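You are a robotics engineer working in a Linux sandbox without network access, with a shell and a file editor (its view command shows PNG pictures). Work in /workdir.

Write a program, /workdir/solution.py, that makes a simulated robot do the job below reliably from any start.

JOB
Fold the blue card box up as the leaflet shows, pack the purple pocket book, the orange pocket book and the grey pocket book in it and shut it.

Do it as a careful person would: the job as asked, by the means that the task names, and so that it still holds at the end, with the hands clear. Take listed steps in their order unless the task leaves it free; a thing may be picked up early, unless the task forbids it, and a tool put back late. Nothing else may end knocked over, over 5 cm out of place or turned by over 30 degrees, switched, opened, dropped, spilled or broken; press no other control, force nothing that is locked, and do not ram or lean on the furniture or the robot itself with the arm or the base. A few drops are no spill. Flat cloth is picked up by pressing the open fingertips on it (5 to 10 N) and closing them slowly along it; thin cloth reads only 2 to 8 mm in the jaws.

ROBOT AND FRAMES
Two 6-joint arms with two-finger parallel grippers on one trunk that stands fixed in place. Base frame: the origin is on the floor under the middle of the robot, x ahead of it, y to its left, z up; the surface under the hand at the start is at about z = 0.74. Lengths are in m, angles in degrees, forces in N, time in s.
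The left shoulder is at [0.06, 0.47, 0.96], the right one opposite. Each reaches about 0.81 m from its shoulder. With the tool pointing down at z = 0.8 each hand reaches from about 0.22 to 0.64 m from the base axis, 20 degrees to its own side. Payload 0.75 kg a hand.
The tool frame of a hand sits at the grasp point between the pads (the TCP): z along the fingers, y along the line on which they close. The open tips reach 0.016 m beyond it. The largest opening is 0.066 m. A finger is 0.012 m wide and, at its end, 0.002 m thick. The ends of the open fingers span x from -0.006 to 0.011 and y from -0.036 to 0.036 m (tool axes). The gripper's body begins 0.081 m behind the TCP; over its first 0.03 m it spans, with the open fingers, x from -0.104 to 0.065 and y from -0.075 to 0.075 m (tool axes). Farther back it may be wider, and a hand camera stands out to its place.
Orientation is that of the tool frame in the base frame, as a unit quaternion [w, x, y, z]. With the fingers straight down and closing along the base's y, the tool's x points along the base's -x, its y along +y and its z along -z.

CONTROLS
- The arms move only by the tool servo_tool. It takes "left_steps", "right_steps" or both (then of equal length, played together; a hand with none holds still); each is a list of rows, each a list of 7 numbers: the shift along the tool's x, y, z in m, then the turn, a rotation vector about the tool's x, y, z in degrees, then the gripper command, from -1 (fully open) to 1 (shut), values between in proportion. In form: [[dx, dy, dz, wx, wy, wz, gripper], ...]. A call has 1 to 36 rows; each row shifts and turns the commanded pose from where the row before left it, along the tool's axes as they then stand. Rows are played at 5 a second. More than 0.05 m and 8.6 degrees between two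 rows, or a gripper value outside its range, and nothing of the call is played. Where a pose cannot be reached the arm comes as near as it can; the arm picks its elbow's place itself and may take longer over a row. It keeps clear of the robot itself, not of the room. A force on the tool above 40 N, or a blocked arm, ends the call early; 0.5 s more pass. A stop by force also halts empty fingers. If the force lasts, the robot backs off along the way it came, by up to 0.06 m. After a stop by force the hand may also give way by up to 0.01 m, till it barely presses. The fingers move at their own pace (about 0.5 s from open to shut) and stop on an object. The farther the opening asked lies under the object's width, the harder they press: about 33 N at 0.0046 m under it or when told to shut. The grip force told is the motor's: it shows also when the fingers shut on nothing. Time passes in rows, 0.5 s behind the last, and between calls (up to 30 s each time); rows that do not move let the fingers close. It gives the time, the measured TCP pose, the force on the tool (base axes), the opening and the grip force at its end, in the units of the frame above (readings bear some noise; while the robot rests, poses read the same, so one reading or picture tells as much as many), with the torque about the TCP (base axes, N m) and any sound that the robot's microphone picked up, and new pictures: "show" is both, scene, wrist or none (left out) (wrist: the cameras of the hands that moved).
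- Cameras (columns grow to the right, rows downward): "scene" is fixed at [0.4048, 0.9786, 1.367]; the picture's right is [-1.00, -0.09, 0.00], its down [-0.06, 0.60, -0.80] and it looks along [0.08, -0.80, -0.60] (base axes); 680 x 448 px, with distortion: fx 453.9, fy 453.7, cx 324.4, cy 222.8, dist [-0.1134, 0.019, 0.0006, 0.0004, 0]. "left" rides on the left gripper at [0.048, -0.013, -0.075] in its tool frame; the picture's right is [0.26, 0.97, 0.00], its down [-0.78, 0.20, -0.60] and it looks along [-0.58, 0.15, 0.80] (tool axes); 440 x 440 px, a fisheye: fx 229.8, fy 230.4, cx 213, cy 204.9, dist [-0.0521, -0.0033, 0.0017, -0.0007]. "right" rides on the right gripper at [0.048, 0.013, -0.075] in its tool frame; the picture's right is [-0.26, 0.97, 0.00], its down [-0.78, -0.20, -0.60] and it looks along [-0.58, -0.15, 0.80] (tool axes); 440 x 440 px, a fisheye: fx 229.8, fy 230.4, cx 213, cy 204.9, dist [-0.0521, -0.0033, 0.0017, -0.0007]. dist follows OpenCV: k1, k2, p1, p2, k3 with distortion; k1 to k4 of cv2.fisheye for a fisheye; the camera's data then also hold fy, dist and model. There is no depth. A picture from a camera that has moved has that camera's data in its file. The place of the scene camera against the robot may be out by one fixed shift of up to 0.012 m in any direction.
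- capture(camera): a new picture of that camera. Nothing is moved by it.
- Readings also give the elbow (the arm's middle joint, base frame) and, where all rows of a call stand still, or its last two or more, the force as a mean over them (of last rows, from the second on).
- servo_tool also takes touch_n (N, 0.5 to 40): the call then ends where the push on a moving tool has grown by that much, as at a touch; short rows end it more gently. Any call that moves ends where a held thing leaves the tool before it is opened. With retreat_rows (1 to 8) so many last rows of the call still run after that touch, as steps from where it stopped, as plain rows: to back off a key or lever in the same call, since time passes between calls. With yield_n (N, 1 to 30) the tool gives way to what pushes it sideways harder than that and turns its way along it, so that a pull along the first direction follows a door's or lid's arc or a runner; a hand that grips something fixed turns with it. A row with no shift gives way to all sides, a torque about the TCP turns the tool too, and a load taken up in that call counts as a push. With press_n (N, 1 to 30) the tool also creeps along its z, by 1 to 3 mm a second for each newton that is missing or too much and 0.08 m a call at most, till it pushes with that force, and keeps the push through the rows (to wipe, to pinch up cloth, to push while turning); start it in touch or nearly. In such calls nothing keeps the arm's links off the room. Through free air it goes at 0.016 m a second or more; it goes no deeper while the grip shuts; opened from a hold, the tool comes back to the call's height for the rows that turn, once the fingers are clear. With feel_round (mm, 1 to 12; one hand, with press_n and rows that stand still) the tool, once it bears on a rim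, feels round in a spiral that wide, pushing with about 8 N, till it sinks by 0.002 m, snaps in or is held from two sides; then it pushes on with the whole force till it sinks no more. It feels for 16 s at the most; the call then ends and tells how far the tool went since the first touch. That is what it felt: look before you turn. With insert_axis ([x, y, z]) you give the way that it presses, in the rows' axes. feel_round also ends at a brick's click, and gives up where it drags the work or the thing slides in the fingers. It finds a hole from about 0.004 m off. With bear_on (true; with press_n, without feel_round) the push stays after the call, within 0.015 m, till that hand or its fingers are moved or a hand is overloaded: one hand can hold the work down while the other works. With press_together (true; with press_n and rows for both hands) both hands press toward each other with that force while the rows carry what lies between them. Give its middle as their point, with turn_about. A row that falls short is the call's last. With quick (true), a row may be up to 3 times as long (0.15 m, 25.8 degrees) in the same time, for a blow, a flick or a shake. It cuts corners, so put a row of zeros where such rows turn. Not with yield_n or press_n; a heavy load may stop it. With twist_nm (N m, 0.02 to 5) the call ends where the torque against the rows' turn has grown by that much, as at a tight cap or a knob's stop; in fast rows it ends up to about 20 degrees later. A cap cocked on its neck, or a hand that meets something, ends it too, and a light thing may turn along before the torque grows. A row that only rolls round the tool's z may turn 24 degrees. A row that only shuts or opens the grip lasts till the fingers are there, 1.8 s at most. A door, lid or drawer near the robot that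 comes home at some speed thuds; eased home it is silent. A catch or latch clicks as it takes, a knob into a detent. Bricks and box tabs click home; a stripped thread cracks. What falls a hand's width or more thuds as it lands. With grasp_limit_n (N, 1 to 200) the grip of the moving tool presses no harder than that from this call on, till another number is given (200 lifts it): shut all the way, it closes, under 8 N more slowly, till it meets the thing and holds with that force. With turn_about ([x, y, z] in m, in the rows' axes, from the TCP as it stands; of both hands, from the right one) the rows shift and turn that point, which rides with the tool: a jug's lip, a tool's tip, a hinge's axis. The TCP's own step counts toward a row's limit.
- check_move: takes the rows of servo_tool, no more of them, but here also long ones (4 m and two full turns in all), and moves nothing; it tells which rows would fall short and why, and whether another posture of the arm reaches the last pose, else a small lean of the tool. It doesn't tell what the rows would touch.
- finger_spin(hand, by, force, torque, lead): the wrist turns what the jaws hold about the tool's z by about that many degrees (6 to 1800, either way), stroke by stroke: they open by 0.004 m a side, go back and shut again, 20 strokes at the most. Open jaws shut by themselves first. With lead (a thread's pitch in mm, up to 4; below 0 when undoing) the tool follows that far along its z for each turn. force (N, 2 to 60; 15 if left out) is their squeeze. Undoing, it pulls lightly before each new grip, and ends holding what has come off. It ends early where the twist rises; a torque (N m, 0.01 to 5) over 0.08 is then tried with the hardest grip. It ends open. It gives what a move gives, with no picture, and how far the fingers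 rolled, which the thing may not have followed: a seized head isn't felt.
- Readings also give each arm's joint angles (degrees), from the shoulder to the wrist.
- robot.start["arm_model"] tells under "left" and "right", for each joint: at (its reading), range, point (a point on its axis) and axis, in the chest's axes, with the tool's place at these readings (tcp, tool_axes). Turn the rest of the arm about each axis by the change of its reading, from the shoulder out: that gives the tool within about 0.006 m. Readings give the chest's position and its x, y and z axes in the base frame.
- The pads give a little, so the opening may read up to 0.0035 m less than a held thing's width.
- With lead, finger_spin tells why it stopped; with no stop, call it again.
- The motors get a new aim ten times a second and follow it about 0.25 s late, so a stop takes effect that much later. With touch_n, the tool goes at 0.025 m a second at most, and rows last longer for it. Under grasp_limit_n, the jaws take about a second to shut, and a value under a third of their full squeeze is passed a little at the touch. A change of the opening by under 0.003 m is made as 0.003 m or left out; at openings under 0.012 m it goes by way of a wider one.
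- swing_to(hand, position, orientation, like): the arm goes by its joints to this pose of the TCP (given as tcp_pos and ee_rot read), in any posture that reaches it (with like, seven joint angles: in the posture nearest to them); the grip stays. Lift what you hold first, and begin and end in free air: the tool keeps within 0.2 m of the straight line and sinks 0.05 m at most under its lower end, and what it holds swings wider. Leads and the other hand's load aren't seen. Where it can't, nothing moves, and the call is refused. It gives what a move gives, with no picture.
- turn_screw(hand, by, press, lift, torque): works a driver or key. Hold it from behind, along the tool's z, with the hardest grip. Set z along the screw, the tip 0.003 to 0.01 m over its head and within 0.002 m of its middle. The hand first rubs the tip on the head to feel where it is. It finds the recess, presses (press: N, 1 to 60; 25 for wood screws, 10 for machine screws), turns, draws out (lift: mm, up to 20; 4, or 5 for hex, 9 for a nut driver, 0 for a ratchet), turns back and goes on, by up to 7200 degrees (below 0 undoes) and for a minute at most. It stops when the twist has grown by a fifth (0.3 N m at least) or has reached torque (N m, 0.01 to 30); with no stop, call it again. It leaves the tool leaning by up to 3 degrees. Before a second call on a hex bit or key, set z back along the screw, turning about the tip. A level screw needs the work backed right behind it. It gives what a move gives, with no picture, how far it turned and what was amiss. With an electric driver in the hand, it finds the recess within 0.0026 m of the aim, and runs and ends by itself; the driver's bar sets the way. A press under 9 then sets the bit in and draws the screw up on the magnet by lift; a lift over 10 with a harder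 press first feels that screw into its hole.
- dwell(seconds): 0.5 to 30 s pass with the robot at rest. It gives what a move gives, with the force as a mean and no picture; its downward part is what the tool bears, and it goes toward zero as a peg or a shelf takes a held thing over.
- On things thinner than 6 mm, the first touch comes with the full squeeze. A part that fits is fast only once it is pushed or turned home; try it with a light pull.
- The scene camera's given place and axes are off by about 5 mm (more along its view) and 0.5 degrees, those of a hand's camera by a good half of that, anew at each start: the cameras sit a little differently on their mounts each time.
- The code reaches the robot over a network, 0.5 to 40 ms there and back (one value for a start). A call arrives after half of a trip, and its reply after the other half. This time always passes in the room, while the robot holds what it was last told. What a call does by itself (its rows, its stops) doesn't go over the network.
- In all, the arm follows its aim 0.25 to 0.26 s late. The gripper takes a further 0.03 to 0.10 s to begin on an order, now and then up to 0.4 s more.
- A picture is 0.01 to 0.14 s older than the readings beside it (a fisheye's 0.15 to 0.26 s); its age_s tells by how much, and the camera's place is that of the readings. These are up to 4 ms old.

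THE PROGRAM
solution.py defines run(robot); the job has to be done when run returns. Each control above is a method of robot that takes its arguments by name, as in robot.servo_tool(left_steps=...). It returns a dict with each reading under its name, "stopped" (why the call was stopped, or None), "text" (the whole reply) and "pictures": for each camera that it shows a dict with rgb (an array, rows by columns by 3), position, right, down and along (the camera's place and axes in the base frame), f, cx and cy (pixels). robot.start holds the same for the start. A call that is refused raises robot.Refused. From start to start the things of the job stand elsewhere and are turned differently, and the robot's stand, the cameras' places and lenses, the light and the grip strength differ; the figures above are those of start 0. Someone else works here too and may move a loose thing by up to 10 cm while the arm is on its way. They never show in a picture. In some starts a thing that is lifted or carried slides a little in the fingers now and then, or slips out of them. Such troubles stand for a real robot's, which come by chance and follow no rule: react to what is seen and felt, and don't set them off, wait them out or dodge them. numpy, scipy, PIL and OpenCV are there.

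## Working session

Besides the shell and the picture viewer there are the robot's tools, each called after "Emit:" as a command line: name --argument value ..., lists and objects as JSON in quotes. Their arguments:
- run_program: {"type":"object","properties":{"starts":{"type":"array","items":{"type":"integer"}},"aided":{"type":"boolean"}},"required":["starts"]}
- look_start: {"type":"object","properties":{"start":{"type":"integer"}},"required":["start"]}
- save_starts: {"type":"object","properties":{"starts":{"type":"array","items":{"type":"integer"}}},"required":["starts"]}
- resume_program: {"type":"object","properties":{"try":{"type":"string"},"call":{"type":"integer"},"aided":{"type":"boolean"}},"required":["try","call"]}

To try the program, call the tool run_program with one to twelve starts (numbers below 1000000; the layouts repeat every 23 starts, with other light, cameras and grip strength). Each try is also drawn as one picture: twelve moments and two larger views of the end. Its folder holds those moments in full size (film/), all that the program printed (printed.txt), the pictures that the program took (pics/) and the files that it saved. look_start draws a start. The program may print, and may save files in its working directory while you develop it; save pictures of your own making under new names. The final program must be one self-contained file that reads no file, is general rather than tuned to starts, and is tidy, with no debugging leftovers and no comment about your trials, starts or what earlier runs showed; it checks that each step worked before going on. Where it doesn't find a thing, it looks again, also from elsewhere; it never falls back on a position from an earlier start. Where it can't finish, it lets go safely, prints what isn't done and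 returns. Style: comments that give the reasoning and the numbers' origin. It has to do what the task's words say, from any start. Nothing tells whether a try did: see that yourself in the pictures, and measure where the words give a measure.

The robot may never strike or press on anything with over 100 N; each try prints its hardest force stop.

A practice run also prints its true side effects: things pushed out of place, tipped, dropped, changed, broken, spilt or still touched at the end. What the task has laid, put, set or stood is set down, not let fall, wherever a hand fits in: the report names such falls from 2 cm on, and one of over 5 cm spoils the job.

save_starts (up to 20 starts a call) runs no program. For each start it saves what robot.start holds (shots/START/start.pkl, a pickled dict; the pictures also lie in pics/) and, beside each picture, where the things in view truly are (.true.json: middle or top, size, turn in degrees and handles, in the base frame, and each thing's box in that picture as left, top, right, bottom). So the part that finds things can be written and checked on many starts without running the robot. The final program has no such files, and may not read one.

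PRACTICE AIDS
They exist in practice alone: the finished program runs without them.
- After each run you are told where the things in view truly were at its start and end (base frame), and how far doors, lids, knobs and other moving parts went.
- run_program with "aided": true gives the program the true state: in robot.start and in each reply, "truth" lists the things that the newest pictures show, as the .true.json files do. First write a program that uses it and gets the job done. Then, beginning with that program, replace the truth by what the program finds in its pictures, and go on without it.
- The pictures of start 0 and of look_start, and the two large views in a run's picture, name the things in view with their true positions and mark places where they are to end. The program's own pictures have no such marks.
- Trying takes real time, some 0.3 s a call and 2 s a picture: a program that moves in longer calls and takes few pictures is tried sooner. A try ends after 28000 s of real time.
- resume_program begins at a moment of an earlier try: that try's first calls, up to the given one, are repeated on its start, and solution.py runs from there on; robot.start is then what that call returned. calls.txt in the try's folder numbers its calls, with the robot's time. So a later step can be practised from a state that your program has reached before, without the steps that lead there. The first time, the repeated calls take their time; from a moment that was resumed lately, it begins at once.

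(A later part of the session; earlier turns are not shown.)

```bash
cd /workdir && cat src/45_books.py src/50_survey.py
```

```text
# ----------------------------------------------------------------------------------------- books

# A book's frame lies in the middle of its underside, with y along its long side.
BOOK = vec(54, 82, 17)
BOOK_CORNERS = np.array([(-1, -1, 0), (1, -1, 0), (1, 1, 0), (-1, 1, 0)]) * BOOK / 2
BOOK_SEEN = 0.48    # about halfway between the scores of a book and of the bare table
PACKING_ORDER = ("purple", "orange", "grey")
# Redness and blueness of each thing, as Camera.tint gives them in the hand cameras' pictures.
TINTS = {"wood": (0, 0), "card": (0, 1.02), "purple": (0.83, 0.56), "orange": (0.3, -0.12), "grey": (0, 0.49)}


def colour_masks(tint):
    """Which pixels show which thing. The fingers and the fisheye's rim are black and show none."""
    distance = [np.linalg.norm(tint[..., :2] - t, axis=-1) for t in TINTS.values()]
    nearest = np.where((tint[..., 2] > -1.2) | (tint[..., 1] > 0.95), np.argmin(distance, 0), len(TINTS))
    return {name: nearest == n for n, name in enumerate([*TINTS, "none"])}


def edges_in(view, step):
    """The edges in a plan view as complex numbers: twice the direction across them is the phase, and
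    the size is near 1 wherever the brightness changes by more than half a percent a millimetre."""
    rows, columns = np.gradient(cv2.GaussianBlur(np.log(view[..., 1] + 10), (0, 0), 1 / step), step)
    slope = (columns + 1j * rows) * cv2.erode((view.sum(-1) > 25).astype(np.uint8), np.ones((7, 7)))
    return slope ** 2 / (np.abs(slope) ** 2 + 0.005 ** 2)


def match_book(strips, step, yaws, worst):
    """The book-sized rectangle with the best sides: its score, its middle in mm from the images' corner, its yaw.

    `strips` lists images, each with a range of distances out from a side; the side scores the sum of their
    means there. Edges count if they run along it. The worst side has the share `worst` of the score."""
    half = int(70 / step)
    grid = np.moveaxis(np.mgrid[-half:half + 1, -half:half + 1][::-1], 0, -1) * step
    best = (-np.inf, None, None)

    def side_score(normal, distance, length):
        out, along = np.moveaxis(grid @ rot_z(normal)[:2, :2] - (distance, 0), -1, 0)
        total = 0
        for image, low, high in strips:
            if np.iscomplexobj(image):
                image = image.real * cos(2 * normal) + image.imag * sin(2 * normal)
            shape = np.clip(0.5 + np.min([out - low, high - out, length / 2 - 2 - np.abs(along)], 0) / step, 0, 1)
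            total += cv2.matchTemplate(image.astype(np.float32), (shape / shape.sum()).astype(np.float32), cv2.TM_CCORR)
        return total

    for yaw in yaws:
        sides = np.array([side_score(yaw + 90 * n, BOOK[n % 2] / 2, BOOK[1 - n % 2]) for n in range(4)])
        score = worst * sides.min(0) + (1 - worst) * sides.mean(0)
        row, column = np.unravel_index(np.argmax(score), score.shape)
        if score[row, column] > best[0]:
            best = (score[row, column], (vec(column, row) + half) * step, yaw)
    return best


def find_book(camera, colour, frame, reach):
    """The pose of a book that lies on a frame's xy plane, within reach of its origin, and a score.

    The score is near 1 for a whole book in plain view and about 0 where there is none."""
    def contrast(cover, tint, rim, band):
        # What the fingers hide may or may not be cover, so it counts against the rectangle either way.
        hidden = tint[..., 2] < -1.85
        return [(np.where(hidden, 0.3, cover), *rim), (-np.where(hidden, 0.5, cover), *band)]

    columns, rows = 2 * (np.broadcast_to(reach, 2) + 72) // 3
    top, low = frame @ up(BOOK[2]), -1.5 * vec(columns, rows)
    view = camera.plan_view(top, low - 0.75, -low - 1, 1.5)
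    tint = camera.tint(view)
    if colour == "orange":
        # In strong light this cover is hardly redder than the wood, so its four sharp sides count most.
        warm = (tint[..., 1] < 0.25) & (tint[..., 2] > -1.1)
        red_to_green = (view[..., 0] + 5) / (view[..., 1] + 5) * camera.wood[1] / camera.wood[0]
        redder = warm * np.clip(1.5 * np.log(red_to_green), -0.15, 0.35)
        strips = [(1.1 * edges_in(view, 1.5), -6, 2), (redder - 0.8 * ~warm, -12, -1), (-redder, 4, 10)]
    else:
        unlike = np.linalg.norm(tint[..., :2] - TINTS[colour], axis=-1) / np.linalg.norm(TINTS[colour])
        strips = contrast(np.clip(1.5 * (1 - unlike), 0, 1.1), tint, (-12, 0), (4, 10))
    strips = [(image.reshape(rows, 2, columns, 2).mean((1, 3)), *limits) for image, *limits in strips]
    score, spot, yaw = match_book(strips, 3.0, np.arange(0, 180, 9), 0.7)
    # Once more and finely, with this cover's very colour, which tells it from its darker spine.
    low = low + spot - 79
    view = camera.plan_view(top, low, low + 158.5, 1.0)
    tint = camera.tint(view)
    cover = np.exp(-(((tint - np.median(tint[55:104, 55:104], (0, 1))) / (0.2, 0.25, 0.35)) ** 2).sum(-1))
    strips = contrast(cover, tint, (-7, 0), (0, 7)) + [(2 * edges_in(view, 1.0), -7, 1.5)]
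    _, spot, yaw = match_book(strips, 1.0, yaw + np.arange(-12, 12.1, 1.5), 0)
    return frame @ pose(rot_z(yaw), (*(low + spot), 0)), score


# ----------------------------------------------------------------------- the box as it is folded

# Points along the rim of each panel's inner face, and points 1 mm farther along the rim.
RIMS = {name: np.array([points, points + np.cross(Z, normals)])
        for name, panel in PANELS.items() for points, normals in [edge_samples(np.array(panel[3]), 4.0)]}


def faces(box, eye, move):
    """For each panel, what takes its inner face to the face turned to the eye; cut edges are not blue."""
    frames = {name: move @ box.frame(name) for name in PANELS}
    return {name: T if apply(inverse(T), eye)[2] > 0 else T @ up(-CARD) for name, T in frames.items()}


def cast(points, eye):
    """Where points appear on the table's plane, z = 0, when seen from `eye`."""
    return eye + (points - eye) * (eye[2] / np.maximum(eye[2] - points[..., 2:], 0.2 * eye[2]))


def silhouette(box, eye, low, size, step, move=np.eye(4)):
    """The box's outline on the table's plane as a mask."""
    mask = np.zeros((size, size), np.uint8)
    for name, T in faces(box, eye, move).items():
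        cells = (cast(apply(T, [(x, y, CARD) for x, y in PANELS[name][3]]), eye)[:, :2] - low) / step
        cv2.fillConvexPoly(mask, cv2.convexHull(np.round(cells * 16).astype(np.int32)), 1, shift=4)
    return mask


def match_box(camera, box, loose, reach, turn):
    """The place, and the angles of the `loose` creases, whose outline best covers the blue.

    Also returns the share of the blue that this explains."""
    step, half = 2.5, 340.0
    low, size, margin = vec(-half, 50 - half), int(2 * half / step), int(reach / step)

    def evidence(margin):
        view = camera.plan_view(box.place, low - margin * step, low + (size + margin - 0.5) * step, step)
        masks = colour_masks(camera.tint(view))
        return masks["card"].astype(np.float32) - masks["wood"], apply(inverse(box.place), camera.pose[:3, 3])

    for _ in range(2 if loose else 1):
        (blue, eye), best = evidence(margin), (-np.inf, None)
        for yaw in np.arange(-turn, turn + 1, 2):
            turned = about(50 * Y, rot_z(yaw))
            mask = silhouette(box, eye, low, size, step, turned)
            score = cv2.matchTemplate(blue, mask.astype(np.float32), cv2.TM_CCORR)
            row, column = np.unravel_index(np.argmax(score), score.shape)
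            if score[row, column] > best[0]:
                best = (score[row, column], pose(p=vec(column - margin, row - margin, 0) * step) @ turned)
        box = Box(box.place @ best[1], box.angles)
        (blue, eye), margin, turn = evidence(0), 6, 2
        for name, angles in loose.items():
            # Of angles that look alike, the one nearest to what is expected wins.
            cost = cv2.contourArea(hull(PANELS[name][3])) / 2500
            box = max((box.folded({name: a}) for a in angles), key=lambda other: (
                (blue * silhouette(other, eye, low, size, step)).sum()
                - cost * abs(other.angles[name] - box.angles[name])))
    mask = silhouette(box, eye, low, size, step)
    near = cv2.dilate(mask, np.ones((21, 21))) > 0
    wrong = ((blue < 0) & (mask > 0)).sum() + ((blue > 0) & near & (mask == 0)).sum()
    return box, 1 - (wrong + 50) / (((blue > 0) & near).sum() + 50)


def fit_box(camera, box, loose):
    """Refine the place and the folded creases on the box's outline against the table.

    Also returns the number of edge points that agree with the result."""
    names = [name for name in PANELS if box.angles[name] or name in loose]
    # How far the rough match may be out: about two of its steps.
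    doubt = vec(5, 5, 2, *(8 if name in loose else 2 for name in names))
    camera = camera.placed(inverse(box.place) @ camera.pose)
    eye, low = camera.pose[:3, 3], vec(-400, -350)

    def model(x):
        return box.folded({name: box.angles[name] + a for name, a in zip(names, x[3:])}), pose(rot_z(x[2]), (*x[:2], 0))

    def rims(x):
        other, move = model(x)
        return cast(np.concatenate([apply(T, RIMS[name]) for name, T in faces(other, eye, move).items()], 1), eye)

    x = np.zeros(len(doubt))
    for radius in (7, 5, 3, 2.5):
        (other, move), (points, ahead) = model(x), rims(x)
        normals = np.cross(ahead - points, Z)
        normals /= np.linalg.norm(normals, axis=1)[:, None] + 1e-9
        mask = silhouette(other, eye, low, 1600, 0.5, move)
        out, back = (camera.sample(mask, ((points + d * normals)[:, :2] - low) / 0.5).astype(int) for d in (0.8, -0.8))
        outer, outwards = out != back, normals * (back - out)[:, None]
        pixels, normal, offset, found = card_edge(camera, points[outer], outwards[outer], radius)
        J = np.column_stack([((camera.project(rims(x + d)[0][outer]) - pixels) * normal).sum(1) / 0.05
                             for d in 0.05 * np.eye(len(x))])
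        change = np.zeros(len(x))
        for n in range(8):
            # Neighbouring points err alike, so each counts as a measurement to no better than 1 px.
            weight = found / (1 + ((offset - J @ change) / max(0.6, radius / (1 + n))) ** 2)
            change = np.linalg.solve(J.T @ (J * weight[:, None]) + np.diag(doubt ** -2.0),
                                     J.T @ (weight * offset) - x / doubt ** 2)
        x += change
    other, move = model(x)
    angles = {**box.angles, **{name: other.angles[name] for name in loose}}
    return Box(box.place @ move, angles), int((found & (np.abs(offset - J @ change) < 1)).sum())


def find_cut_edge(camera, box, name, angles):
    """The angle of a panel that stands over other card, where only its upper cut edge shows: a thin
    brown line on the blue. None if there is no such line."""
    red = cv2.GaussianBlur(camera.rgb[..., 0] / camera.wood[0], (0, 0), 1.2)
    lines = cv2.morphologyEx(red, cv2.MORPH_TOPHAT, np.ones((9, 9)))

    def strength(angle):
        points = apply(box.folded({name: angle}).frame(name), RIMS[name][0] - Z * CARD / 2)
        points = points[points[:, 2] > 0.8 * points[:, 2].max()]
        return np.sqrt(camera.sample(lines, camera.project(apply(box.place, points)))).mean()

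    best = max(angles, key=strength)
    return best if strength(best) > 0.19 else None


# ------------------------------------------------------------------------------------- the table

def hull(points):
    return cv2.convexHull(np.asarray(points, np.float32)[:, :2].copy())


def inside(polygon, point):
    """How far a point lies inside a polygon."""
    return cv2.pointPolygonTest(polygon, (float(point[0]), float(point[1])), True)


def find_top(cells, evidence):
    """The table's top as a polygon. Its front and left edges, the only ones within reach, are the
    right angle that takes in the most evidence of wood."""
    best = (-np.inf, None)
    for turn in np.arange(-25, 25.1, 0.5):
        outwards = rot_z(turn)[:2, :2] * (-1, 1)
        sums, fronts, lefts = np.histogram2d(*(cells @ outwards).T, 400, weights=evidence)
        taken = sums.cumsum(0).cumsum(1)
        i, j = np.unravel_index(np.argmax(taken), taken.shape)
        if taken[i, j] > best[0]:
            corners = [(fronts[i + 1] - a, lefts[j + 1] - b) for a in (0, 1000) for b in (0, 1500)]
            best = (taken[i, j], hull(corners @ outwards.T))
    return best[1]


class Table:
    """A map of where the table is, and where it is bare."""
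    STEP, LOW, HIGH = 3.0, vec(100, -700), vec(900, 900)

    def __init__(self, cameras, blank, books):
        bare = seen = evidence = 0
        cells = np.stack(np.meshgrid(*(np.arange(a, b, self.STEP) for a, b in zip(self.LOW, self.HIGH))), -1)
        for camera in cameras:
            view = camera.plan_view(on_table(0, 0, 0), self.LOW, self.HIGH, self.STEP)
            tint = camera.tint(view)
            masks, eye = colour_masks(tint), camera.pose[:3, 3]
            steep = np.linalg.norm(cells - eye[:2], axis=-1) < 1.3 * (eye[2] - TABLE)
            # Dark planks look orange. Wooden things differ from the table only in being lighter or darker.
            shade = np.clip(tint[..., 2] * 80 + 128, 0, 255).astype(np.uint8)
            odd = ~(masks["wood"] | masks["orange"]) | (cv2.absdiff(shade, cv2.medianBlur(shade, 21)) > 16)
            # Seams and knots in the wood are too thin to fill much of a 15 mm square.
            odd = cv2.blur(odd.astype(np.float32), (5, 5)) > 0.35
            valid = steep & (cv2.dilate(masks["none"].astype(np.uint8), np.ones((5, 5))) == 0)
            bare, seen = bare + (valid & ~odd), seen + valid
            # The floor is wooden too, but has at most half of the table's excess of red over blue.
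            # The blank tells nothing either way, since it may hang over the edge.
            warmth = (view[..., 0] - view[..., 2]) / (camera.wood[0] - camera.wood[2])
            evidence = evidence + (valid & ~masks["card"]) * np.clip(warmth - 0.6, -0.2, 0.2)
        self.top = find_top(cells[seen > 0], evidence[seen > 0] / seen[seen > 0])
        _, things, sizes, _ = cv2.connectedComponentsWithStats((bare <= 0.5 * seen).astype(np.uint8))
        # Specks of under 30 cells are half the size of the smallest block.
        self.lay_out((things == 0) | (sizes[things, cv2.CC_STAT_AREA] < 30), blank, books)

    def lay_out(self, free, blank, books):
        """Mark where the table is `free` but for the job's own things, and the `air` over which the box may hang."""
        self.free, air = free.astype(np.uint8), np.ones(free.shape, np.uint8)
        outline = apply(blank, np.c_[OUTLINE, np.zeros(len(OUTLINE))])
        for thing in [outline] + [apply(book, BOOK_CORNERS) for book in books]:
            self.paint(self.free, thing, 1, 21)
        self.paint(air, self.top, 0, 0)
        self.free[air > 0] = 0
        # The edge is blurred by a centimetre in the map, and must not pass for a thing on the table.
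        self.air = cv2.dilate(air, np.ones((11, 11)))

    def paint(self, image, points, value, margin):
        polygon = ((hull(points) - self.LOW) / self.STEP).astype(np.int32)
        cv2.fillConvexPoly(image, polygon, value)
        cv2.polylines(image, [polygon], True, value, int(2 * margin / self.STEP) + 1)

    def room(self, free, things=()):
        """A function that tells how far the nearest of some points is inside `free` and outside the things."""
        free = free.copy()
        for corners in things:
            self.paint(free, corners, 0, 0)
        inner, outer = (cv2.distanceTransform(mask, cv2.DIST_L2, 5) for mask in (free, 1 - free))
        distance = np.clip(inner - outer, -99, 99) * self.STEP

        def room_at(points):
            cells = (points[:, :2] - self.LOW) / self.STEP
            return map_coordinates(distance, cells.T[::-1], order=0, mode="nearest").min()
        return room_at
```

```bash
cd /workdir && cat src/50_survey.py; cat mk.py; cat dev/f2.py
```

```text
# ----------------------------------------------------------------------- the box as it is folded

# Points along the rim of each panel's inner face, and points 1 mm farther along the rim.
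RIMS = {name: np.array([points, points + np.cross(Z, normals)])
        for name, panel in PANELS.items() for points, normals in [edge_samples(np.array(panel[3]), 4.0)]}


def faces(box, eye, move):
    """For each panel, what takes its inner face to the face turned to the eye; cut edges are not blue."""
    frames = {name: move @ box.frame(name) for name in PANELS}
    return {name: T if apply(inverse(T), eye)[2] > 0 else T @ up(-CARD) for name, T in frames.items()}


def cast(points, eye):
    """Where points appear on the table's plane, z = 0, when seen from `eye`."""
    return eye + (points - eye) * (eye[2] / np.maximum(eye[2] - points[..., 2:], 0.2 * eye[2]))


def silhouette(box, eye, low, size, step, move=np.eye(4)):
    """The box's outline on the table's plane as a mask."""
    mask = np.zeros((size, size), np.uint8)
    for name, T in faces(box, eye, move).items():
        cells = (cast(apply(T, [(x, y, CARD) for x, y in PANELS[name][3]]), eye)[:, :2] - low) / step
        cv2.fillConvexPoly(mask, cv2.convexHull(np.round(cells * 16).astype(np.int32)), 1, shift=4)
    return mask


def match_box(camera, box, loose, reach, turn):
    """The place, and the angles of the `loose` creases, whose outline best covers the blue.

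    Also returns the share of the blue that this explains."""
    step, half = 2.5, 340.0
    low, size, margin = vec(-half, 50 - half), int(2 * half / step), int(reach / step)

    def evidence(margin):
        view = camera.plan_view(box.place, low - margin * step, low + (size + margin - 0.5) * step, step)
        masks = colour_masks(camera.tint(view))
        return masks["card"].astype(np.float32) - masks["wood"], apply(inverse(box.place), camera.pose[:3, 3])

    for _ in range(2 if loose else 1):
        (blue, eye), best = evidence(margin), (-np.inf, None)
        for yaw in np.arange(-turn, turn + 1, 2):
            turned = about(50 * Y, rot_z(yaw))
            mask = silhouette(box, eye, low, size, step, turned)
            score = cv2.matchTemplate(blue, mask.astype(np.float32), cv2.TM_CCORR)
            row, column = np.unravel_index(np.argmax(score), score.shape)
            if score[row, column] > best[0]:
                best = (score[row, column], pose(p=vec(column - margin, row - margin, 0) * step) @ turned)
        box = Box(box.place @ best[1], box.angles)
        (blue, eye), margin, turn = evidence(0), 6, 2
        for name, angles in loose.items():
            # Of angles that look alike, the one nearest to what is expected wins.
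            cost = cv2.contourArea(hull(PANELS[name][3])) / 2500
            box = max((box.folded({name: a}) for a in angles), key=lambda other: (
                (blue * silhouette(other, eye, low, size, step)).sum()
                - cost * abs(other.angles[name] - box.angles[name])))
    mask = silhouette(box, eye, low, size, step)
    near = cv2.dilate(mask, np.ones((21, 21))) > 0
    wrong = ((blue < 0) & (mask > 0)).sum() + ((blue > 0) & near & (mask == 0)).sum()
    return box, 1 - (wrong + 50) / (((blue > 0) & near).sum() + 50)


def fit_box(camera, box, loose):
    """Refine the place and the folded creases on the box's outline against the table.

    Also returns the number of edge points that agree with the result."""
    names = [name for name in PANELS if box.angles[name] or name in loose]
    # How far the rough match may be out: about two of its steps.
    doubt = vec(5, 5, 2, *(8 if name in loose else 2 for name in names))
    camera = camera.placed(inverse(box.place) @ camera.pose)
    eye, low = camera.pose[:3, 3], vec(-400, -350)

    def model(x):
        return box.folded({name: box.angles[name] + a for name, a in zip(names, x[3:])}), pose(rot_z(x[2]), (*x[:2], 0))

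    def rims(x):
        other, move = model(x)
        return cast(np.concatenate([apply(T, RIMS[name]) for name, T in faces(other, eye, move).items()], 1), eye)

    x = np.zeros(len(doubt))
    for radius in (7, 5, 3, 2.5):
        (other, move), (points, ahead) = model(x), rims(x)
        normals = np.cross(ahead - points, Z)
        normals /= np.linalg.norm(normals, axis=1)[:, None] + 1e-9
        mask = silhouette(other, eye, low, 1600, 0.5, move)
        out, back = (camera.sample(mask, ((points + d * normals)[:, :2] - low) / 0.5).astype(int) for d in (0.8, -0.8))
        outer, outwards = out != back, normals * (back - out)[:, None]
        pixels, normal, offset, found = card_edge(camera, points[outer], outwards[outer], radius)
        J = np.column_stack([((camera.project(rims(x + d)[0][outer]) - pixels) * normal).sum(1) / 0.05
                             for d in 0.05 * np.eye(len(x))])
        change = np.zeros(len(x))
        for n in range(8):
            # Neighbouring points err alike, so each counts as a measurement to no better than 1 px.
            weight = found / (1 + ((offset - J @ change) / max(0.6, radius / (1 + n))) ** 2)
            change = np.linalg.solve(J.T @ (J * weight[:, None]) + np.diag(doubt ** -2.0),
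                                     J.T @ (weight * offset) - x / doubt ** 2)
        x += change
    other, move = model(x)
    angles = {**box.angles, **{name: other.angles[name] for name in loose}}
    return Box(box.place @ move, angles), int((found & (np.abs(offset - J @ change) < 1)).sum())


def find_cut_edge(camera, box, name, angles):
    """The angle of a panel that stands over other card, where only its upper cut edge shows: a thin
    brown line on the blue. None if there is no such line."""
    red = cv2.GaussianBlur(camera.rgb[..., 0] / camera.wood[0], (0, 0), 1.2)
    lines = cv2.morphologyEx(red, cv2.MORPH_TOPHAT, np.ones((9, 9)))

    def strength(angle):
        points = apply(box.folded({name: angle}).frame(name), RIMS[name][0] - Z * CARD / 2)
        points = points[points[:, 2] > 0.8 * points[:, 2].max()]
        return np.sqrt(camera.sample(lines, camera.project(apply(box.place, points)))).mean()

    best = max(angles, key=strength)
    return best if strength(best) > 0.19 else None


# ------------------------------------------------------------------------------------- the table

def hull(points):
    return cv2.convexHull(np.asarray(points, np.float32)[:, :2].copy())


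def inside(polygon, point):
    """How far a point lies inside a polygon."""
    return cv2.pointPolygonTest(polygon, (float(point[0]), float(point[1])), True)


def find_top(cells, evidence):
    """The table's top as a polygon. Its front and left edges, the only ones within reach, are the
    right angle that takes in the most evidence of wood."""
    best = (-np.inf, None)
    for turn in np.arange(-25, 25.1, 0.5):
        outwards = rot_z(turn)[:2, :2] * (-1, 1)
        sums, fronts, lefts = np.histogram2d(*(cells @ outwards).T, 400, weights=evidence)
        taken = sums.cumsum(0).cumsum(1)
        i, j = np.unravel_index(np.argmax(taken), taken.shape)
        if taken[i, j] > best[0]:
            corners = [(fronts[i + 1] - a, lefts[j + 1] - b) for a in (0, 1000) for b in (0, 1500)]
            best = (taken[i, j], hull(corners @ outwards.T))
    return best[1]


class Table:
    """A map of where the table is, and where it is bare."""
    STEP, LOW, HIGH = 3.0, vec(100, -700), vec(900, 900)

    def __init__(self, cameras, blank, books):
        bare = seen = evidence = 0
        cells = np.stack(np.meshgrid(*(np.arange(a, b, self.STEP) for a, b in zip(self.LOW, self.HIGH))), -1)
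        for camera in cameras:
            view = camera.plan_view(on_table(0, 0, 0), self.LOW, self.HIGH, self.STEP)
            tint = camera.tint(view)
            masks, eye = colour_masks(tint), camera.pose[:3, 3]
            steep = np.linalg.norm(cells - eye[:2], axis=-1) < 1.3 * (eye[2] - TABLE)
            # Dark planks look orange. Wooden things differ from the table only in being lighter or darker.
            shade = np.clip(tint[..., 2] * 80 + 128, 0, 255).astype(np.uint8)
            odd = ~(masks["wood"] | masks["orange"]) | (cv2.absdiff(shade, cv2.medianBlur(shade, 21)) > 16)
            # Seams and knots in the wood are too thin to fill much of a 15 mm square.
            odd = cv2.blur(odd.astype(np.float32), (5, 5)) > 0.35
            valid = steep & (cv2.dilate(masks["none"].astype(np.uint8), np.ones((5, 5))) == 0)
            bare, seen = bare + (valid & ~odd), seen + valid
            # The floor is wooden too, but has at most half of the table's excess of red over blue.
            # The blank tells nothing either way, since it may hang over the edge.
            warmth = (view[..., 0] - view[..., 2]) / (camera.wood[0] - camera.wood[2])
            evidence = evidence + (valid & ~masks["card"]) * np.clip(warmth - 0.6, -0.2, 0.2)
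        self.top = find_top(cells[seen > 0], evidence[seen > 0] / seen[seen > 0])
        _, things, sizes, _ = cv2.connectedComponentsWithStats((bare <= 0.5 * seen).astype(np.uint8))
        # Specks of under 30 cells are half the size of the smallest block.
        self.lay_out((things == 0) | (sizes[things, cv2.CC_STAT_AREA] < 30), blank, books)

    def lay_out(self, free, blank, books):
        """Mark where the table is `free` but for the job's own things, and the `air` over which the box may hang."""
        self.free, air = free.astype(np.uint8), np.ones(free.shape, np.uint8)
        outline = apply(blank, np.c_[OUTLINE, np.zeros(len(OUTLINE))])
        for thing in [outline] + [apply(book, BOOK_CORNERS) for book in books]:
            self.paint(self.free, thing, 1, 21)
        self.paint(air, self.top, 0, 0)
        self.free[air > 0] = 0
        # The edge is blurred by a centimetre in the map, and must not pass for a thing on the table.
        self.air = cv2.dilate(air, np.ones((11, 11)))

    def paint(self, image, points, value, margin):
        polygon = ((hull(points) - self.LOW) / self.STEP).astype(np.int32)
        cv2.fillConvexPoly(image, polygon, value)
        cv2.polylines(image, [polygon], True, value, int(2 * margin / self.STEP) + 1)

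    def room(self, free, things=()):
        """A function that tells how far the nearest of some points is inside `free` and outside the things."""
        free = free.copy()
        for corners in things:
            self.paint(free, corners, 0, 0)
        inner, outer = (cv2.distanceTransform(mask, cv2.DIST_L2, 5) for mask in (free, 1 - free))
        distance = np.clip(inner - outer, -99, 99) * self.STEP

        def room_at(points):
            cells = (points[:, :2] - self.LOW) / self.STEP
            return map_coordinates(distance, cells.T[::-1], order=0, mode="nearest").min()
        return room_at


import sys,glob,pickle,base64,zlib,os
# [UNTIL=x] mk.py experiment [run_dir checkpoint]
s=''.join(open(f).read() for f in sorted(glob.glob('src/*.py')))+open('dev/harness.py').read()+open('dev/hooks.py').read()
s+='UNTIL=%r\n'%os.environ.get('UNTIL')
if len(sys.argv)>2:
    d=glob.glob('runs/'+sys.argv[2]+'*')[0]
    if sys.argv[3].isdigit():
        e=[e for e in pickle.load(open(f'{d}/log.pkl','rb')) if e['n']==int(sys.argv[3])][0]
        S=dict(n=e['n'],arms={k:v['all'] for k,v in e['arms'].items()},extra=dict(**e['bench'],table=pickle.load(open(f'{d}/table.pkl','rb')))); sys.argv[3]=sys.argv[4]
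    else: S=pickle.load(open(f'{d}/states.pkl','rb'))[sys.argv[3]]
    s+='FROM=%r\nRESUME=%r\n'%(sys.argv[3],base64.b64encode(zlib.compress(pickle.dumps(S)))); print('resume',d,'call',S['n'])
else: s+='RESUME=FROM=None\n'
open('solution.py','w').write(s+open(sys.argv[1]).read())
def main(robot):
    J=revive(robot,Packer) if RESUME else Packer(robot); go=not RESUME; BENCH.append(J)
    for name,(_,f) in zip('found sides ears locked packed flap shut'.split(),STEPS):
        if go:
            f(J); J.mark(name)
            if name==UNTIL: return
        go=go or name=={'front':'ears','rolled':'ears','left side':'found','right side':'found'}.get(FROM,FROM)
    J.get_clear(); J.left.park(); J.right.park()
```

```bash
cd /workdir && cat src/60_bench.py; ls runs/106_start139/pics/*.png | tr '\n' ' ' | sed 's#runs/106_start139/pics/##g'
```

```text
# --------------------------------------------------------------------------------------- looking

# Pictures aimed at these places overlap, and cover all of the table that the arms reach.
SCAN_PLACES = np.array([(350, -130), (580, -130), (580, -380), (350, -380),
                        (350, 20), (550, 100), (580, 370), (350, 300)])
# Angles of the back wall, lid and flap: shut, ajar, and three ways in which the lid springs open.
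LID_STATES = ((88, 92, 86), (86, 78, 90), (50, 50, 45), (32, 40, 55), (30, 0, 55))


class Bench:
    """Both arms and all that is known of the scene."""

    def __init__(self, robot):
        self.link = Link(robot)
        self.left, self.right = Arm(self.link, "left"), Arm(self.link, "right")
        self.box = Box(None)  # flat, at a place that is yet to be found
        self.table = None
        self.books = {}       # books on the table, in the base frame
        self.aboard = {}      # books on the box, in the box frame
        self.locked = False   # whether the front wall's tabs are home

    def use(self, arm):
        """Clear the other arm out of this one's way."""
        # Where both hands are at the box, the left one is on top and has to leave first.
        if arm is self.right or apart(self.left.here(), self.right.here())[0] < 300:
            self.left.park()
        if arm is self.left:
            self.right.park()
        return arm

    def nearer_arm(self, y):
        return self.right if y < 0 else self.left

    @staticmethod
    def survey(arm, place):
        """Look at the flat blank from several postures, and calibrate the arm on its known outline."""
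        middle = apply(place, (0, 25, 0))
        heading = rot_z(atan2(*(middle - arm.shoulder)[1::-1]))
        views, tips = [], []
        # The tool's lean sideways and towards the shoulder, its spin and its distance.
        for side, lean, spin, distance in ((0, 0, 0, 200), (0, -30, 0, 190), (35, 0, -60, 160), (0, 15, -85, 130),
                                           (-35, 0, 0, 160), (-20, -15, 85, 150), (0, 15, 60, 130), (0, 0, 0, 100)):
            # A blank that is out of reach is looked at from farther back and more aslant.
            for far in np.linspace(0, 1, 21):
                R = heading @ rot((side * (1 - 0.7 * far), lean - (55 + lean) * far, 0)) @ rot_z(spin) @ DOWN
                T = tool_at(middle, R, vec(-10 + 50 * far, 0, distance + 280 * far))
                if arm.ease([T]) > 4:
                    arm.travel(T, 50)
                    camera = arm.look()
                    _, rough = match_blank(camera, place[:2, 3], vec(110, 110), yaw_of(place) + np.arange(-12, 13, 2))
                    seen, information, agreeing = fit_blank(camera, rough)
                    # A fifth of the outline's 600 points is enough to fix the camera's pose.
                    if agreeing > 120:
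                        views.append((camera, seen, information))
                        tips += find_tips(camera, arm.mount)
                    break
        if len(views) < 4:
            return None, []
        place, misfit = calibrate(arm, views, tips, place)
        say(arm.name, len(views), len(tips), round(misfit, 1), arm.offsets, arm.mount[:3, 3])
        # Views that disagree mean that the blank was moved in between.
        return place if misfit < 4 else None, [camera for camera, _, _ in views]

    def find_blank(self, by_hand):
        """Seek the blank with the scene camera or the hands' cameras, and calibrate both arms on it.

        Returns the close pictures, or None if it was not there or moved meanwhile."""
        if by_hand:
            overviews = [camera for camera, _ in self.scan((0, 0))]
        else:
            self.use(self.left).park()
            overviews = [Camera(self.link.call("capture", camera="scene")["pictures"]["scene"])]
        matches = [match_blank(camera, vec(430, 50), vec(250, 550), np.arange(0, 360, 4)) for camera in overviews]
        _, place = max(matches, key=lambda match: match[0])
        arms, places, cameras = (self.left, self.right), [], []
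        for arm in arms:
            place, views = self.survey(self.use(arm), place)
            if place is None:
                return None
            places.append(place)
            cameras += [(arm, camera) for camera in views]
        # No view shows how an arm is turned about its shoulder; but both arms have seen the same blank.
        levers = [np.radians(np.cross(Z, T[:3, 3] - arm.shoulder))[:2] for arm, T in zip(arms, places)]
        turns = np.linalg.solve(np.column_stack([levers[0], -levers[1]]), (places[1] - places[0])[:2, 3])
        say("turns", turns, yaw_of(places[0]) + turns[0] - yaw_of(places[1]) - turns[1])
        # The shoulders' readings are good to about a degree; much more means that the blank was moved.
        if np.abs(turns).max() > 3:
            return None
        for arm, turn in zip(arms, turns):
            arm.offsets[0] += arm.sign * turn
        self.box = Box(about(self.left.shoulder, rot_z(turns[0])) @ places[0])
        return [camera.placed(arm.forward(camera.joints + arm.offsets) @ arm.mount) for arm, camera in cameras]

    def find_things(self):
        """Find the blank and the books, and map the table."""
        cameras = self.find_blank(by_hand=False) or self.find_blank(by_hand=True) or self.find_blank(by_hand=False)
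        if not cameras:
            raise Failed("the flat blank is not to be seen")
        cameras += self.find_books(PACKING_ORDER)
        self.table = Table(cameras, self.box.place, self.books.values())

    def view_from(self, arm, T, height):
        """Take a hand's camera to a pose by way of a height. If the arm is stopped, the picture is taken there."""
        with suppress(Stopped):
            self.use(arm).go(T, height, WIDE)
            arm.follow([(T, WIDE)])
        return arm.look()

    def scan(self, shift):
        """Pictures of all the table that is in reach, each with the place at which it was aimed."""
        views = []
        for x, y in SCAN_PLACES + shift:
            arm = self.nearer_arm(y)
            T = arm.view_pose(vec(x, y, TABLE), 300, Y)
            if T is not None:
                views.append((self.view_from(arm, T, max(200, self.headroom())), on_table(x, y, 0)))
        return views

    def find_books(self, colours):
        """Scan the table, if need be anew from elsewhere, and look closely at the likeliest places of each book."""
        cameras, missing = [], list(colours)
        for shift in ((0, 0), (60, 90), (-60, -90)):
            views = self.scan(shift)
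            cameras += [camera for camera, _ in views]
            for colour in missing[:]:
                guesses = [find_book(camera, colour, place, (170, 280)) for camera, place in views]
                guesses.sort(key=lambda guess: -guess[1])
                sightings = (self.inspect(self.nearer_arm(book[1, 3]), colour, book) for book, _ in guesses[:4])
                book = next((book for book in sightings if book is not None), None)
                if book is not None:
                    self.note(colour, book)
                    missing.remove(colour)
            if not missing:
                return cameras
        raise Failed("the %s book is nowhere to be seen" % missing[0])

    def inspect(self, arm, colour, book):
        """Look down on a place; the book's pose if it lies thereabouts.

        If it is not just there, a wider view proposes another place, which a close one has to confirm."""
        for close in (True, False, True):
            T = arm.view_pose(book[:3, 3], max(170 if close else 270, self.headroom() + 45), book[:3, 0])
            if T is not None:
                found, score = find_book(self.view_from(arm, T, self.headroom()), colour, book, 30 if close else 130)
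                self.check_book(colour, found, score)
                if not close:
                    book = found
                elif score > BOOK_SEEN:
                    return found
        return None

    def note(self, colour, book):
        """Remember where a book lies: on the table, or on the box and so moving with it."""
        self.books.pop(colour, None)
        self.aboard.pop(colour, None)
        book = on_table(*book[:2, 3], yaw_of(book))
        local = inverse(self.box.place) @ book
        if abs(local[0, 3]) < 105 and -60 < local[1, 3] < 230:
            self.aboard[colour] = up(CARD) @ local
        else:
            self.books[colour] = book

    def whereabouts(self, colour):
        return self.box.place @ self.aboard[colour] if colour in self.aboard else self.books[colour]

    def headroom(self):
        """A height over the table at which the fingertips clear the box."""
        return max(100, np.vstack(self.box.corners())[:, 2].max() + 30)

    def see(self, loose=None, focus=(0, 30, 0)):
        """Look at the box and update its place, and the angles of the creases for which `loose` lists some to try."""
        arm, loose, guesses = self.left, loose or {}, [{}]
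        if self.box.angles["back wall"] > 0:
            # Once raised, the lid may be shut, ajar or sprung open to any degree, and it keeps creeping.
            loose = {"back wall": np.arange(8, 91, 4), "lid": np.arange(0, 97, 4), "lid flap": np.arange(22, 100, 8)}
            guesses += [dict(zip(loose, state)) for state in LID_STATES]
        # From beyond the flap the camera has to be higher, or the front wall would be out of the picture.
        distance = self.headroom() + max(110, 0.6 * focus[1])
        for attempt in range(3):
            across = arm.here()[:3, 1] if attempt == 0 else self.box.place[:3, 2 - attempt]
            T = arm.view_pose(apply(self.box.place, focus), distance + 40 * attempt, across)
            if T is None:
                continue
            camera = self.view_from(arm, T, self.headroom())
            # The wider search is for a box that was pushed aside.
            for reach, turn in ((30, 4), (150, 90)):
                matches = [match_box(camera, self.box.folded(guess), loose, reach, turn) for guess in guesses]
                box, agreement = max(matches, key=lambda match: match[1])
                if agreement <= 0.85:
                    self.check_box(box, agreement, 0)
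                # Blurred and cut edges leave up to a tenth of the blue unexplained even in a true match.
                if agreement > 0.85:
                    box, agreeing = fit_box(camera, box, loose)
                    self.check_box(box, agreement, agreeing)
                    if agreeing > 50:
                        self.box = box
                        return camera
        raise Failed("the box does not look as it should")

    def approach(self, T, opening, arm=None):
        """Come down from above to a pose in the box frame."""
        arm, T = arm or self.left, self.box.place @ T
        arm.go(T, self.headroom(), opening)
        arm.move(T, opening, speed=20, within=1.0)

    def play(self, stops, push=(0, 0, 0), arm=None, **options):
        """Arm.follow for poses and a push in the box frame."""
        place = self.box.place
        (arm or self.left).follow([(place @ T, opening) for T, opening in stops], push=place[:3, :3] @ push, **options)

    def fingertips(self, side=0):
        """Where the left hand's fingertips are in the box frame: their middle, or the one on a side."""
        return apply(inverse(self.box.place) @ self.left.pose(), TIP + Y * side * self.left.gap() / 2)

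    def let_go(self, arm):
        """Open a little, so as not to spread the card round the fingers, draw them out and rise."""
        here = arm.here()
        if apply(here, TIP)[2] < TABLE + self.headroom() - 5:
            arm.follow([(here, np.clip(arm.gap() + 12, 20, WIDE) if arm.gap() > 0.8 else None)], rest=1)
            arm.follow([(arm.raised(here @ up(-40), 0), None)], speed=20)
            arm.rise(self.headroom())

    @staticmethod
    def put_down(arm):
        """If the jaws still hold a book, lower it until something bears it."""
        if arm.holds_book():
            here = arm.here()
            with suppress(Stopped):
                arm.follow([(up(TABLE + 5 - apply(here, TIP)[2]) @ here, None)], speed=4, touch_n=12)

    def get_clear(self):
        """Let go of everything and lift both hands."""
        for arm in (self.left, self.right):
            self.put_down(arm)
            # A hand that is caught on the card may be stopped again on its way out.
            for _ in range(3):
                with suppress(Stopped):
                    self.let_go(arm)
            arm.learn_lag()

    def attempt(self, step, *arguments):
        """Do a step; if the robot cuts it short, get clear and return None."""
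        try:
            return step(*arguments)
        except Stopped as stop:
            say(stop)
            self.get_clear()
            return None

    def wait(self, seconds):
        self.link.call("dwell", seconds=seconds)


000_left.png 000_right.png 000_scene.png 003_scene.png 005_left.png 007_left.png 010_left.png 013_left.png 015_left.png 018_left.png 021_left.png 023_left.png 029_right.png 031_right.png 034_right.png 036_right.png 039_right.png 041_right.png 044_right.png 047_right.png 050_right.png 055_right.png 059_right.png 062_right.png 068_left.png 071_left.png 075_left.png 078_left.png 082_left.png 089_right.png 093_right.png 123_left.png 154_left.png 173_left.png 191_left.png 220_left.png 245_left.png 262_left.png 283_left.png 304_left.png 324_left.png 327_left.png 344_left.png 347_left.png 361_left.png 381_left.png 384_left.png 399_left.png 419_left.png 422_left.png 441_left.png 469_left.png 497_left.png 513_left.png 533_left.png 554_left.png 573_left.png 599_left.png 617_left.png 633_left.png 646_left.png 658_left.png 704_left.png 720_left.png 732_left.png 735_left.png 738_left.png 741_left.png 
```

```bash
cd /workdir && UNTIL=packed python3 mk.py dev/f2.py && wc -l solution.py
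```

```text
2462 solution.py
```

Emit:
run_program --starts '[139]' --aided true

```text
start 139: the program ran to its end; ended at 1534 s after 923 calls; force stops 0; side effects: none; picture: runs/107_start139/film.png
truly, at the start (base frame, m): blue card box middle [0.404, 0.332, 0.741], turned -99.0 degrees; purple pocket book middle [0.639, 0.091, 0.748], turned -102.0 degrees; blue card box inside top [0.406, 0.332, 0.743], turned -99.0 degrees; orange pocket book middle [0.553, -0.004, 0.748], turned 118.0 degrees; grey pocket book middle [0.328, -0.136, 0.748], turned 23.0 degrees; letter i block middle [0.315, -0.02, 0.752], turned -81.0 degrees; blue card box front wall middle [0.317, 0.346, 0.741], turned to -0.0 degrees (shut 90.0, open 0.0); blue card box right side middle [0.383, 0.203, 0.741], turned to 0.0 degrees (shut 90.0, open 0.0); blue card box back wall middle [0.491, 0.318, 0.741], turned to -0.0 degrees (shut 90.0, open 0.0); blue card box wall top middle [0.29, 0.351, 0.741], turned to -0.0 degrees (shut 90.0, open 0.0); blue card box right front ear middle [0.295, 0.218, 0.741], turned to -0.0 degrees (shut 90.0, open 0.0); blue card box right back ear middle [0.47, 0.19, 0.741], turned to 0.0 degrees (shut 90.0, open 0.0); blue card box inner wall middle [0.263, 0.355, 0.741], turned to -0.0 degrees (shut 90.0, open 0.0); letter r block middle [0.554, -0.172, 0.752], turned -89.0 degrees; blue card box left side middle [0.425, 0.461, 0.741], turned to 0.0 degrees (shut 90.0, open 0.0); blue card box lid middle [0.573, 0.305, 0.741], turned to -0.0 degrees (shut 90.0, open 0.0)
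truly, at the end (base frame, m): blue card box middle [0.376, 0.219, 0.741], turned -102.0 degrees; purple pocket book middle [0.395, 0.272, 0.751], turned 79.0 degrees; blue card box inside top [0.378, 0.219, 0.743], turned -102.0 degrees; orange pocket book middle [0.373, 0.158, 0.751], turned 81.0 degrees; grey pocket book middle [0.384, 0.217, 0.751], turned 79.0 degrees; blue card box wall top middle [0.317, 0.232, 0.789], turned to 92.9 degrees (shut 90.0, open 0.0); blue card box right back ear middle [0.421, 0.129, 0.765], turned to 87.3 degrees (shut 90.0, open 0.0); blue card box left back ear middle [0.453, 0.284, 0.765], turned to 87.4 degrees (shut 90.0, open 0.0); blue card box inner wall middle [0.32, 0.231, 0.766], turned to 86.3 degrees (shut 90.0, open 0.0); blue card box front wall middle [0.313, 0.232, 0.766], turned to 89.4 degrees (shut 90.0, open 0.0); blue card box right side middle [0.355, 0.116, 0.766], turned to 91.0 degrees (shut 90.0, open 0.0); blue card box back wall middle [0.463, 0.202, 0.741], turned to 0.0 degrees (shut 90.0, open 0.0); blue card box left side middle [0.398, 0.323, 0.766], turned to 91.2 degrees (shut 90.0, open 0.0); blue card box lid middle [0.544, 0.185, 0.742], turned to -0.0 degrees (shut 90.0, open 0.0); blue card box right lid wing middle [0.523, 0.067, 0.742], turned to 0.3 degrees (shut 90.0, open 0.0); blue card box left lid wing middle [0.571, 0.301, 0.742], turned to 0.1 degrees (shut 90.0, open 0.0)
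truly, parts that move: blue card box front wall turns from 90 (shut) to 0 (open) degrees: -0 at the start, -0.1 to 90 on the way, 89.4 at the end; blue card box right side turns from 90 (shut) to 0 (open) degrees: 0 at the start, 0 to 159.4 on the way, 91 at the end; blue card box back wall turns from 90 (shut) to 0 (open) degrees: -0 at the start, -0.7 to 1.2 on the way, 0 at the end; blue card box wall top turns from 90 (shut) to 0 (open) degrees: -0 at the start, -0 to 142 on the way, 92.9 at the end; blue card box right front ear turns from 90 (shut) to 0 (open) degrees: -0 at the start, -73.5 to 150.2 on the way, 89.6 at the end; blue card box right back ear turns from 90 (shut) to 0 (open) degrees: 0 at the start, -73.5 to 151 on the way, 87.3 at the end; blue card box inner wall turns from 90 (shut) to 0 (open) degrees: -0 at the start, -1.2 to 110 on the way, 86.3 at the end; blue card box left side turns from 90 (shut) to 0 (open) degrees: 0 at the start, 0 to 158.9 on the way, 91.2 at the end
```

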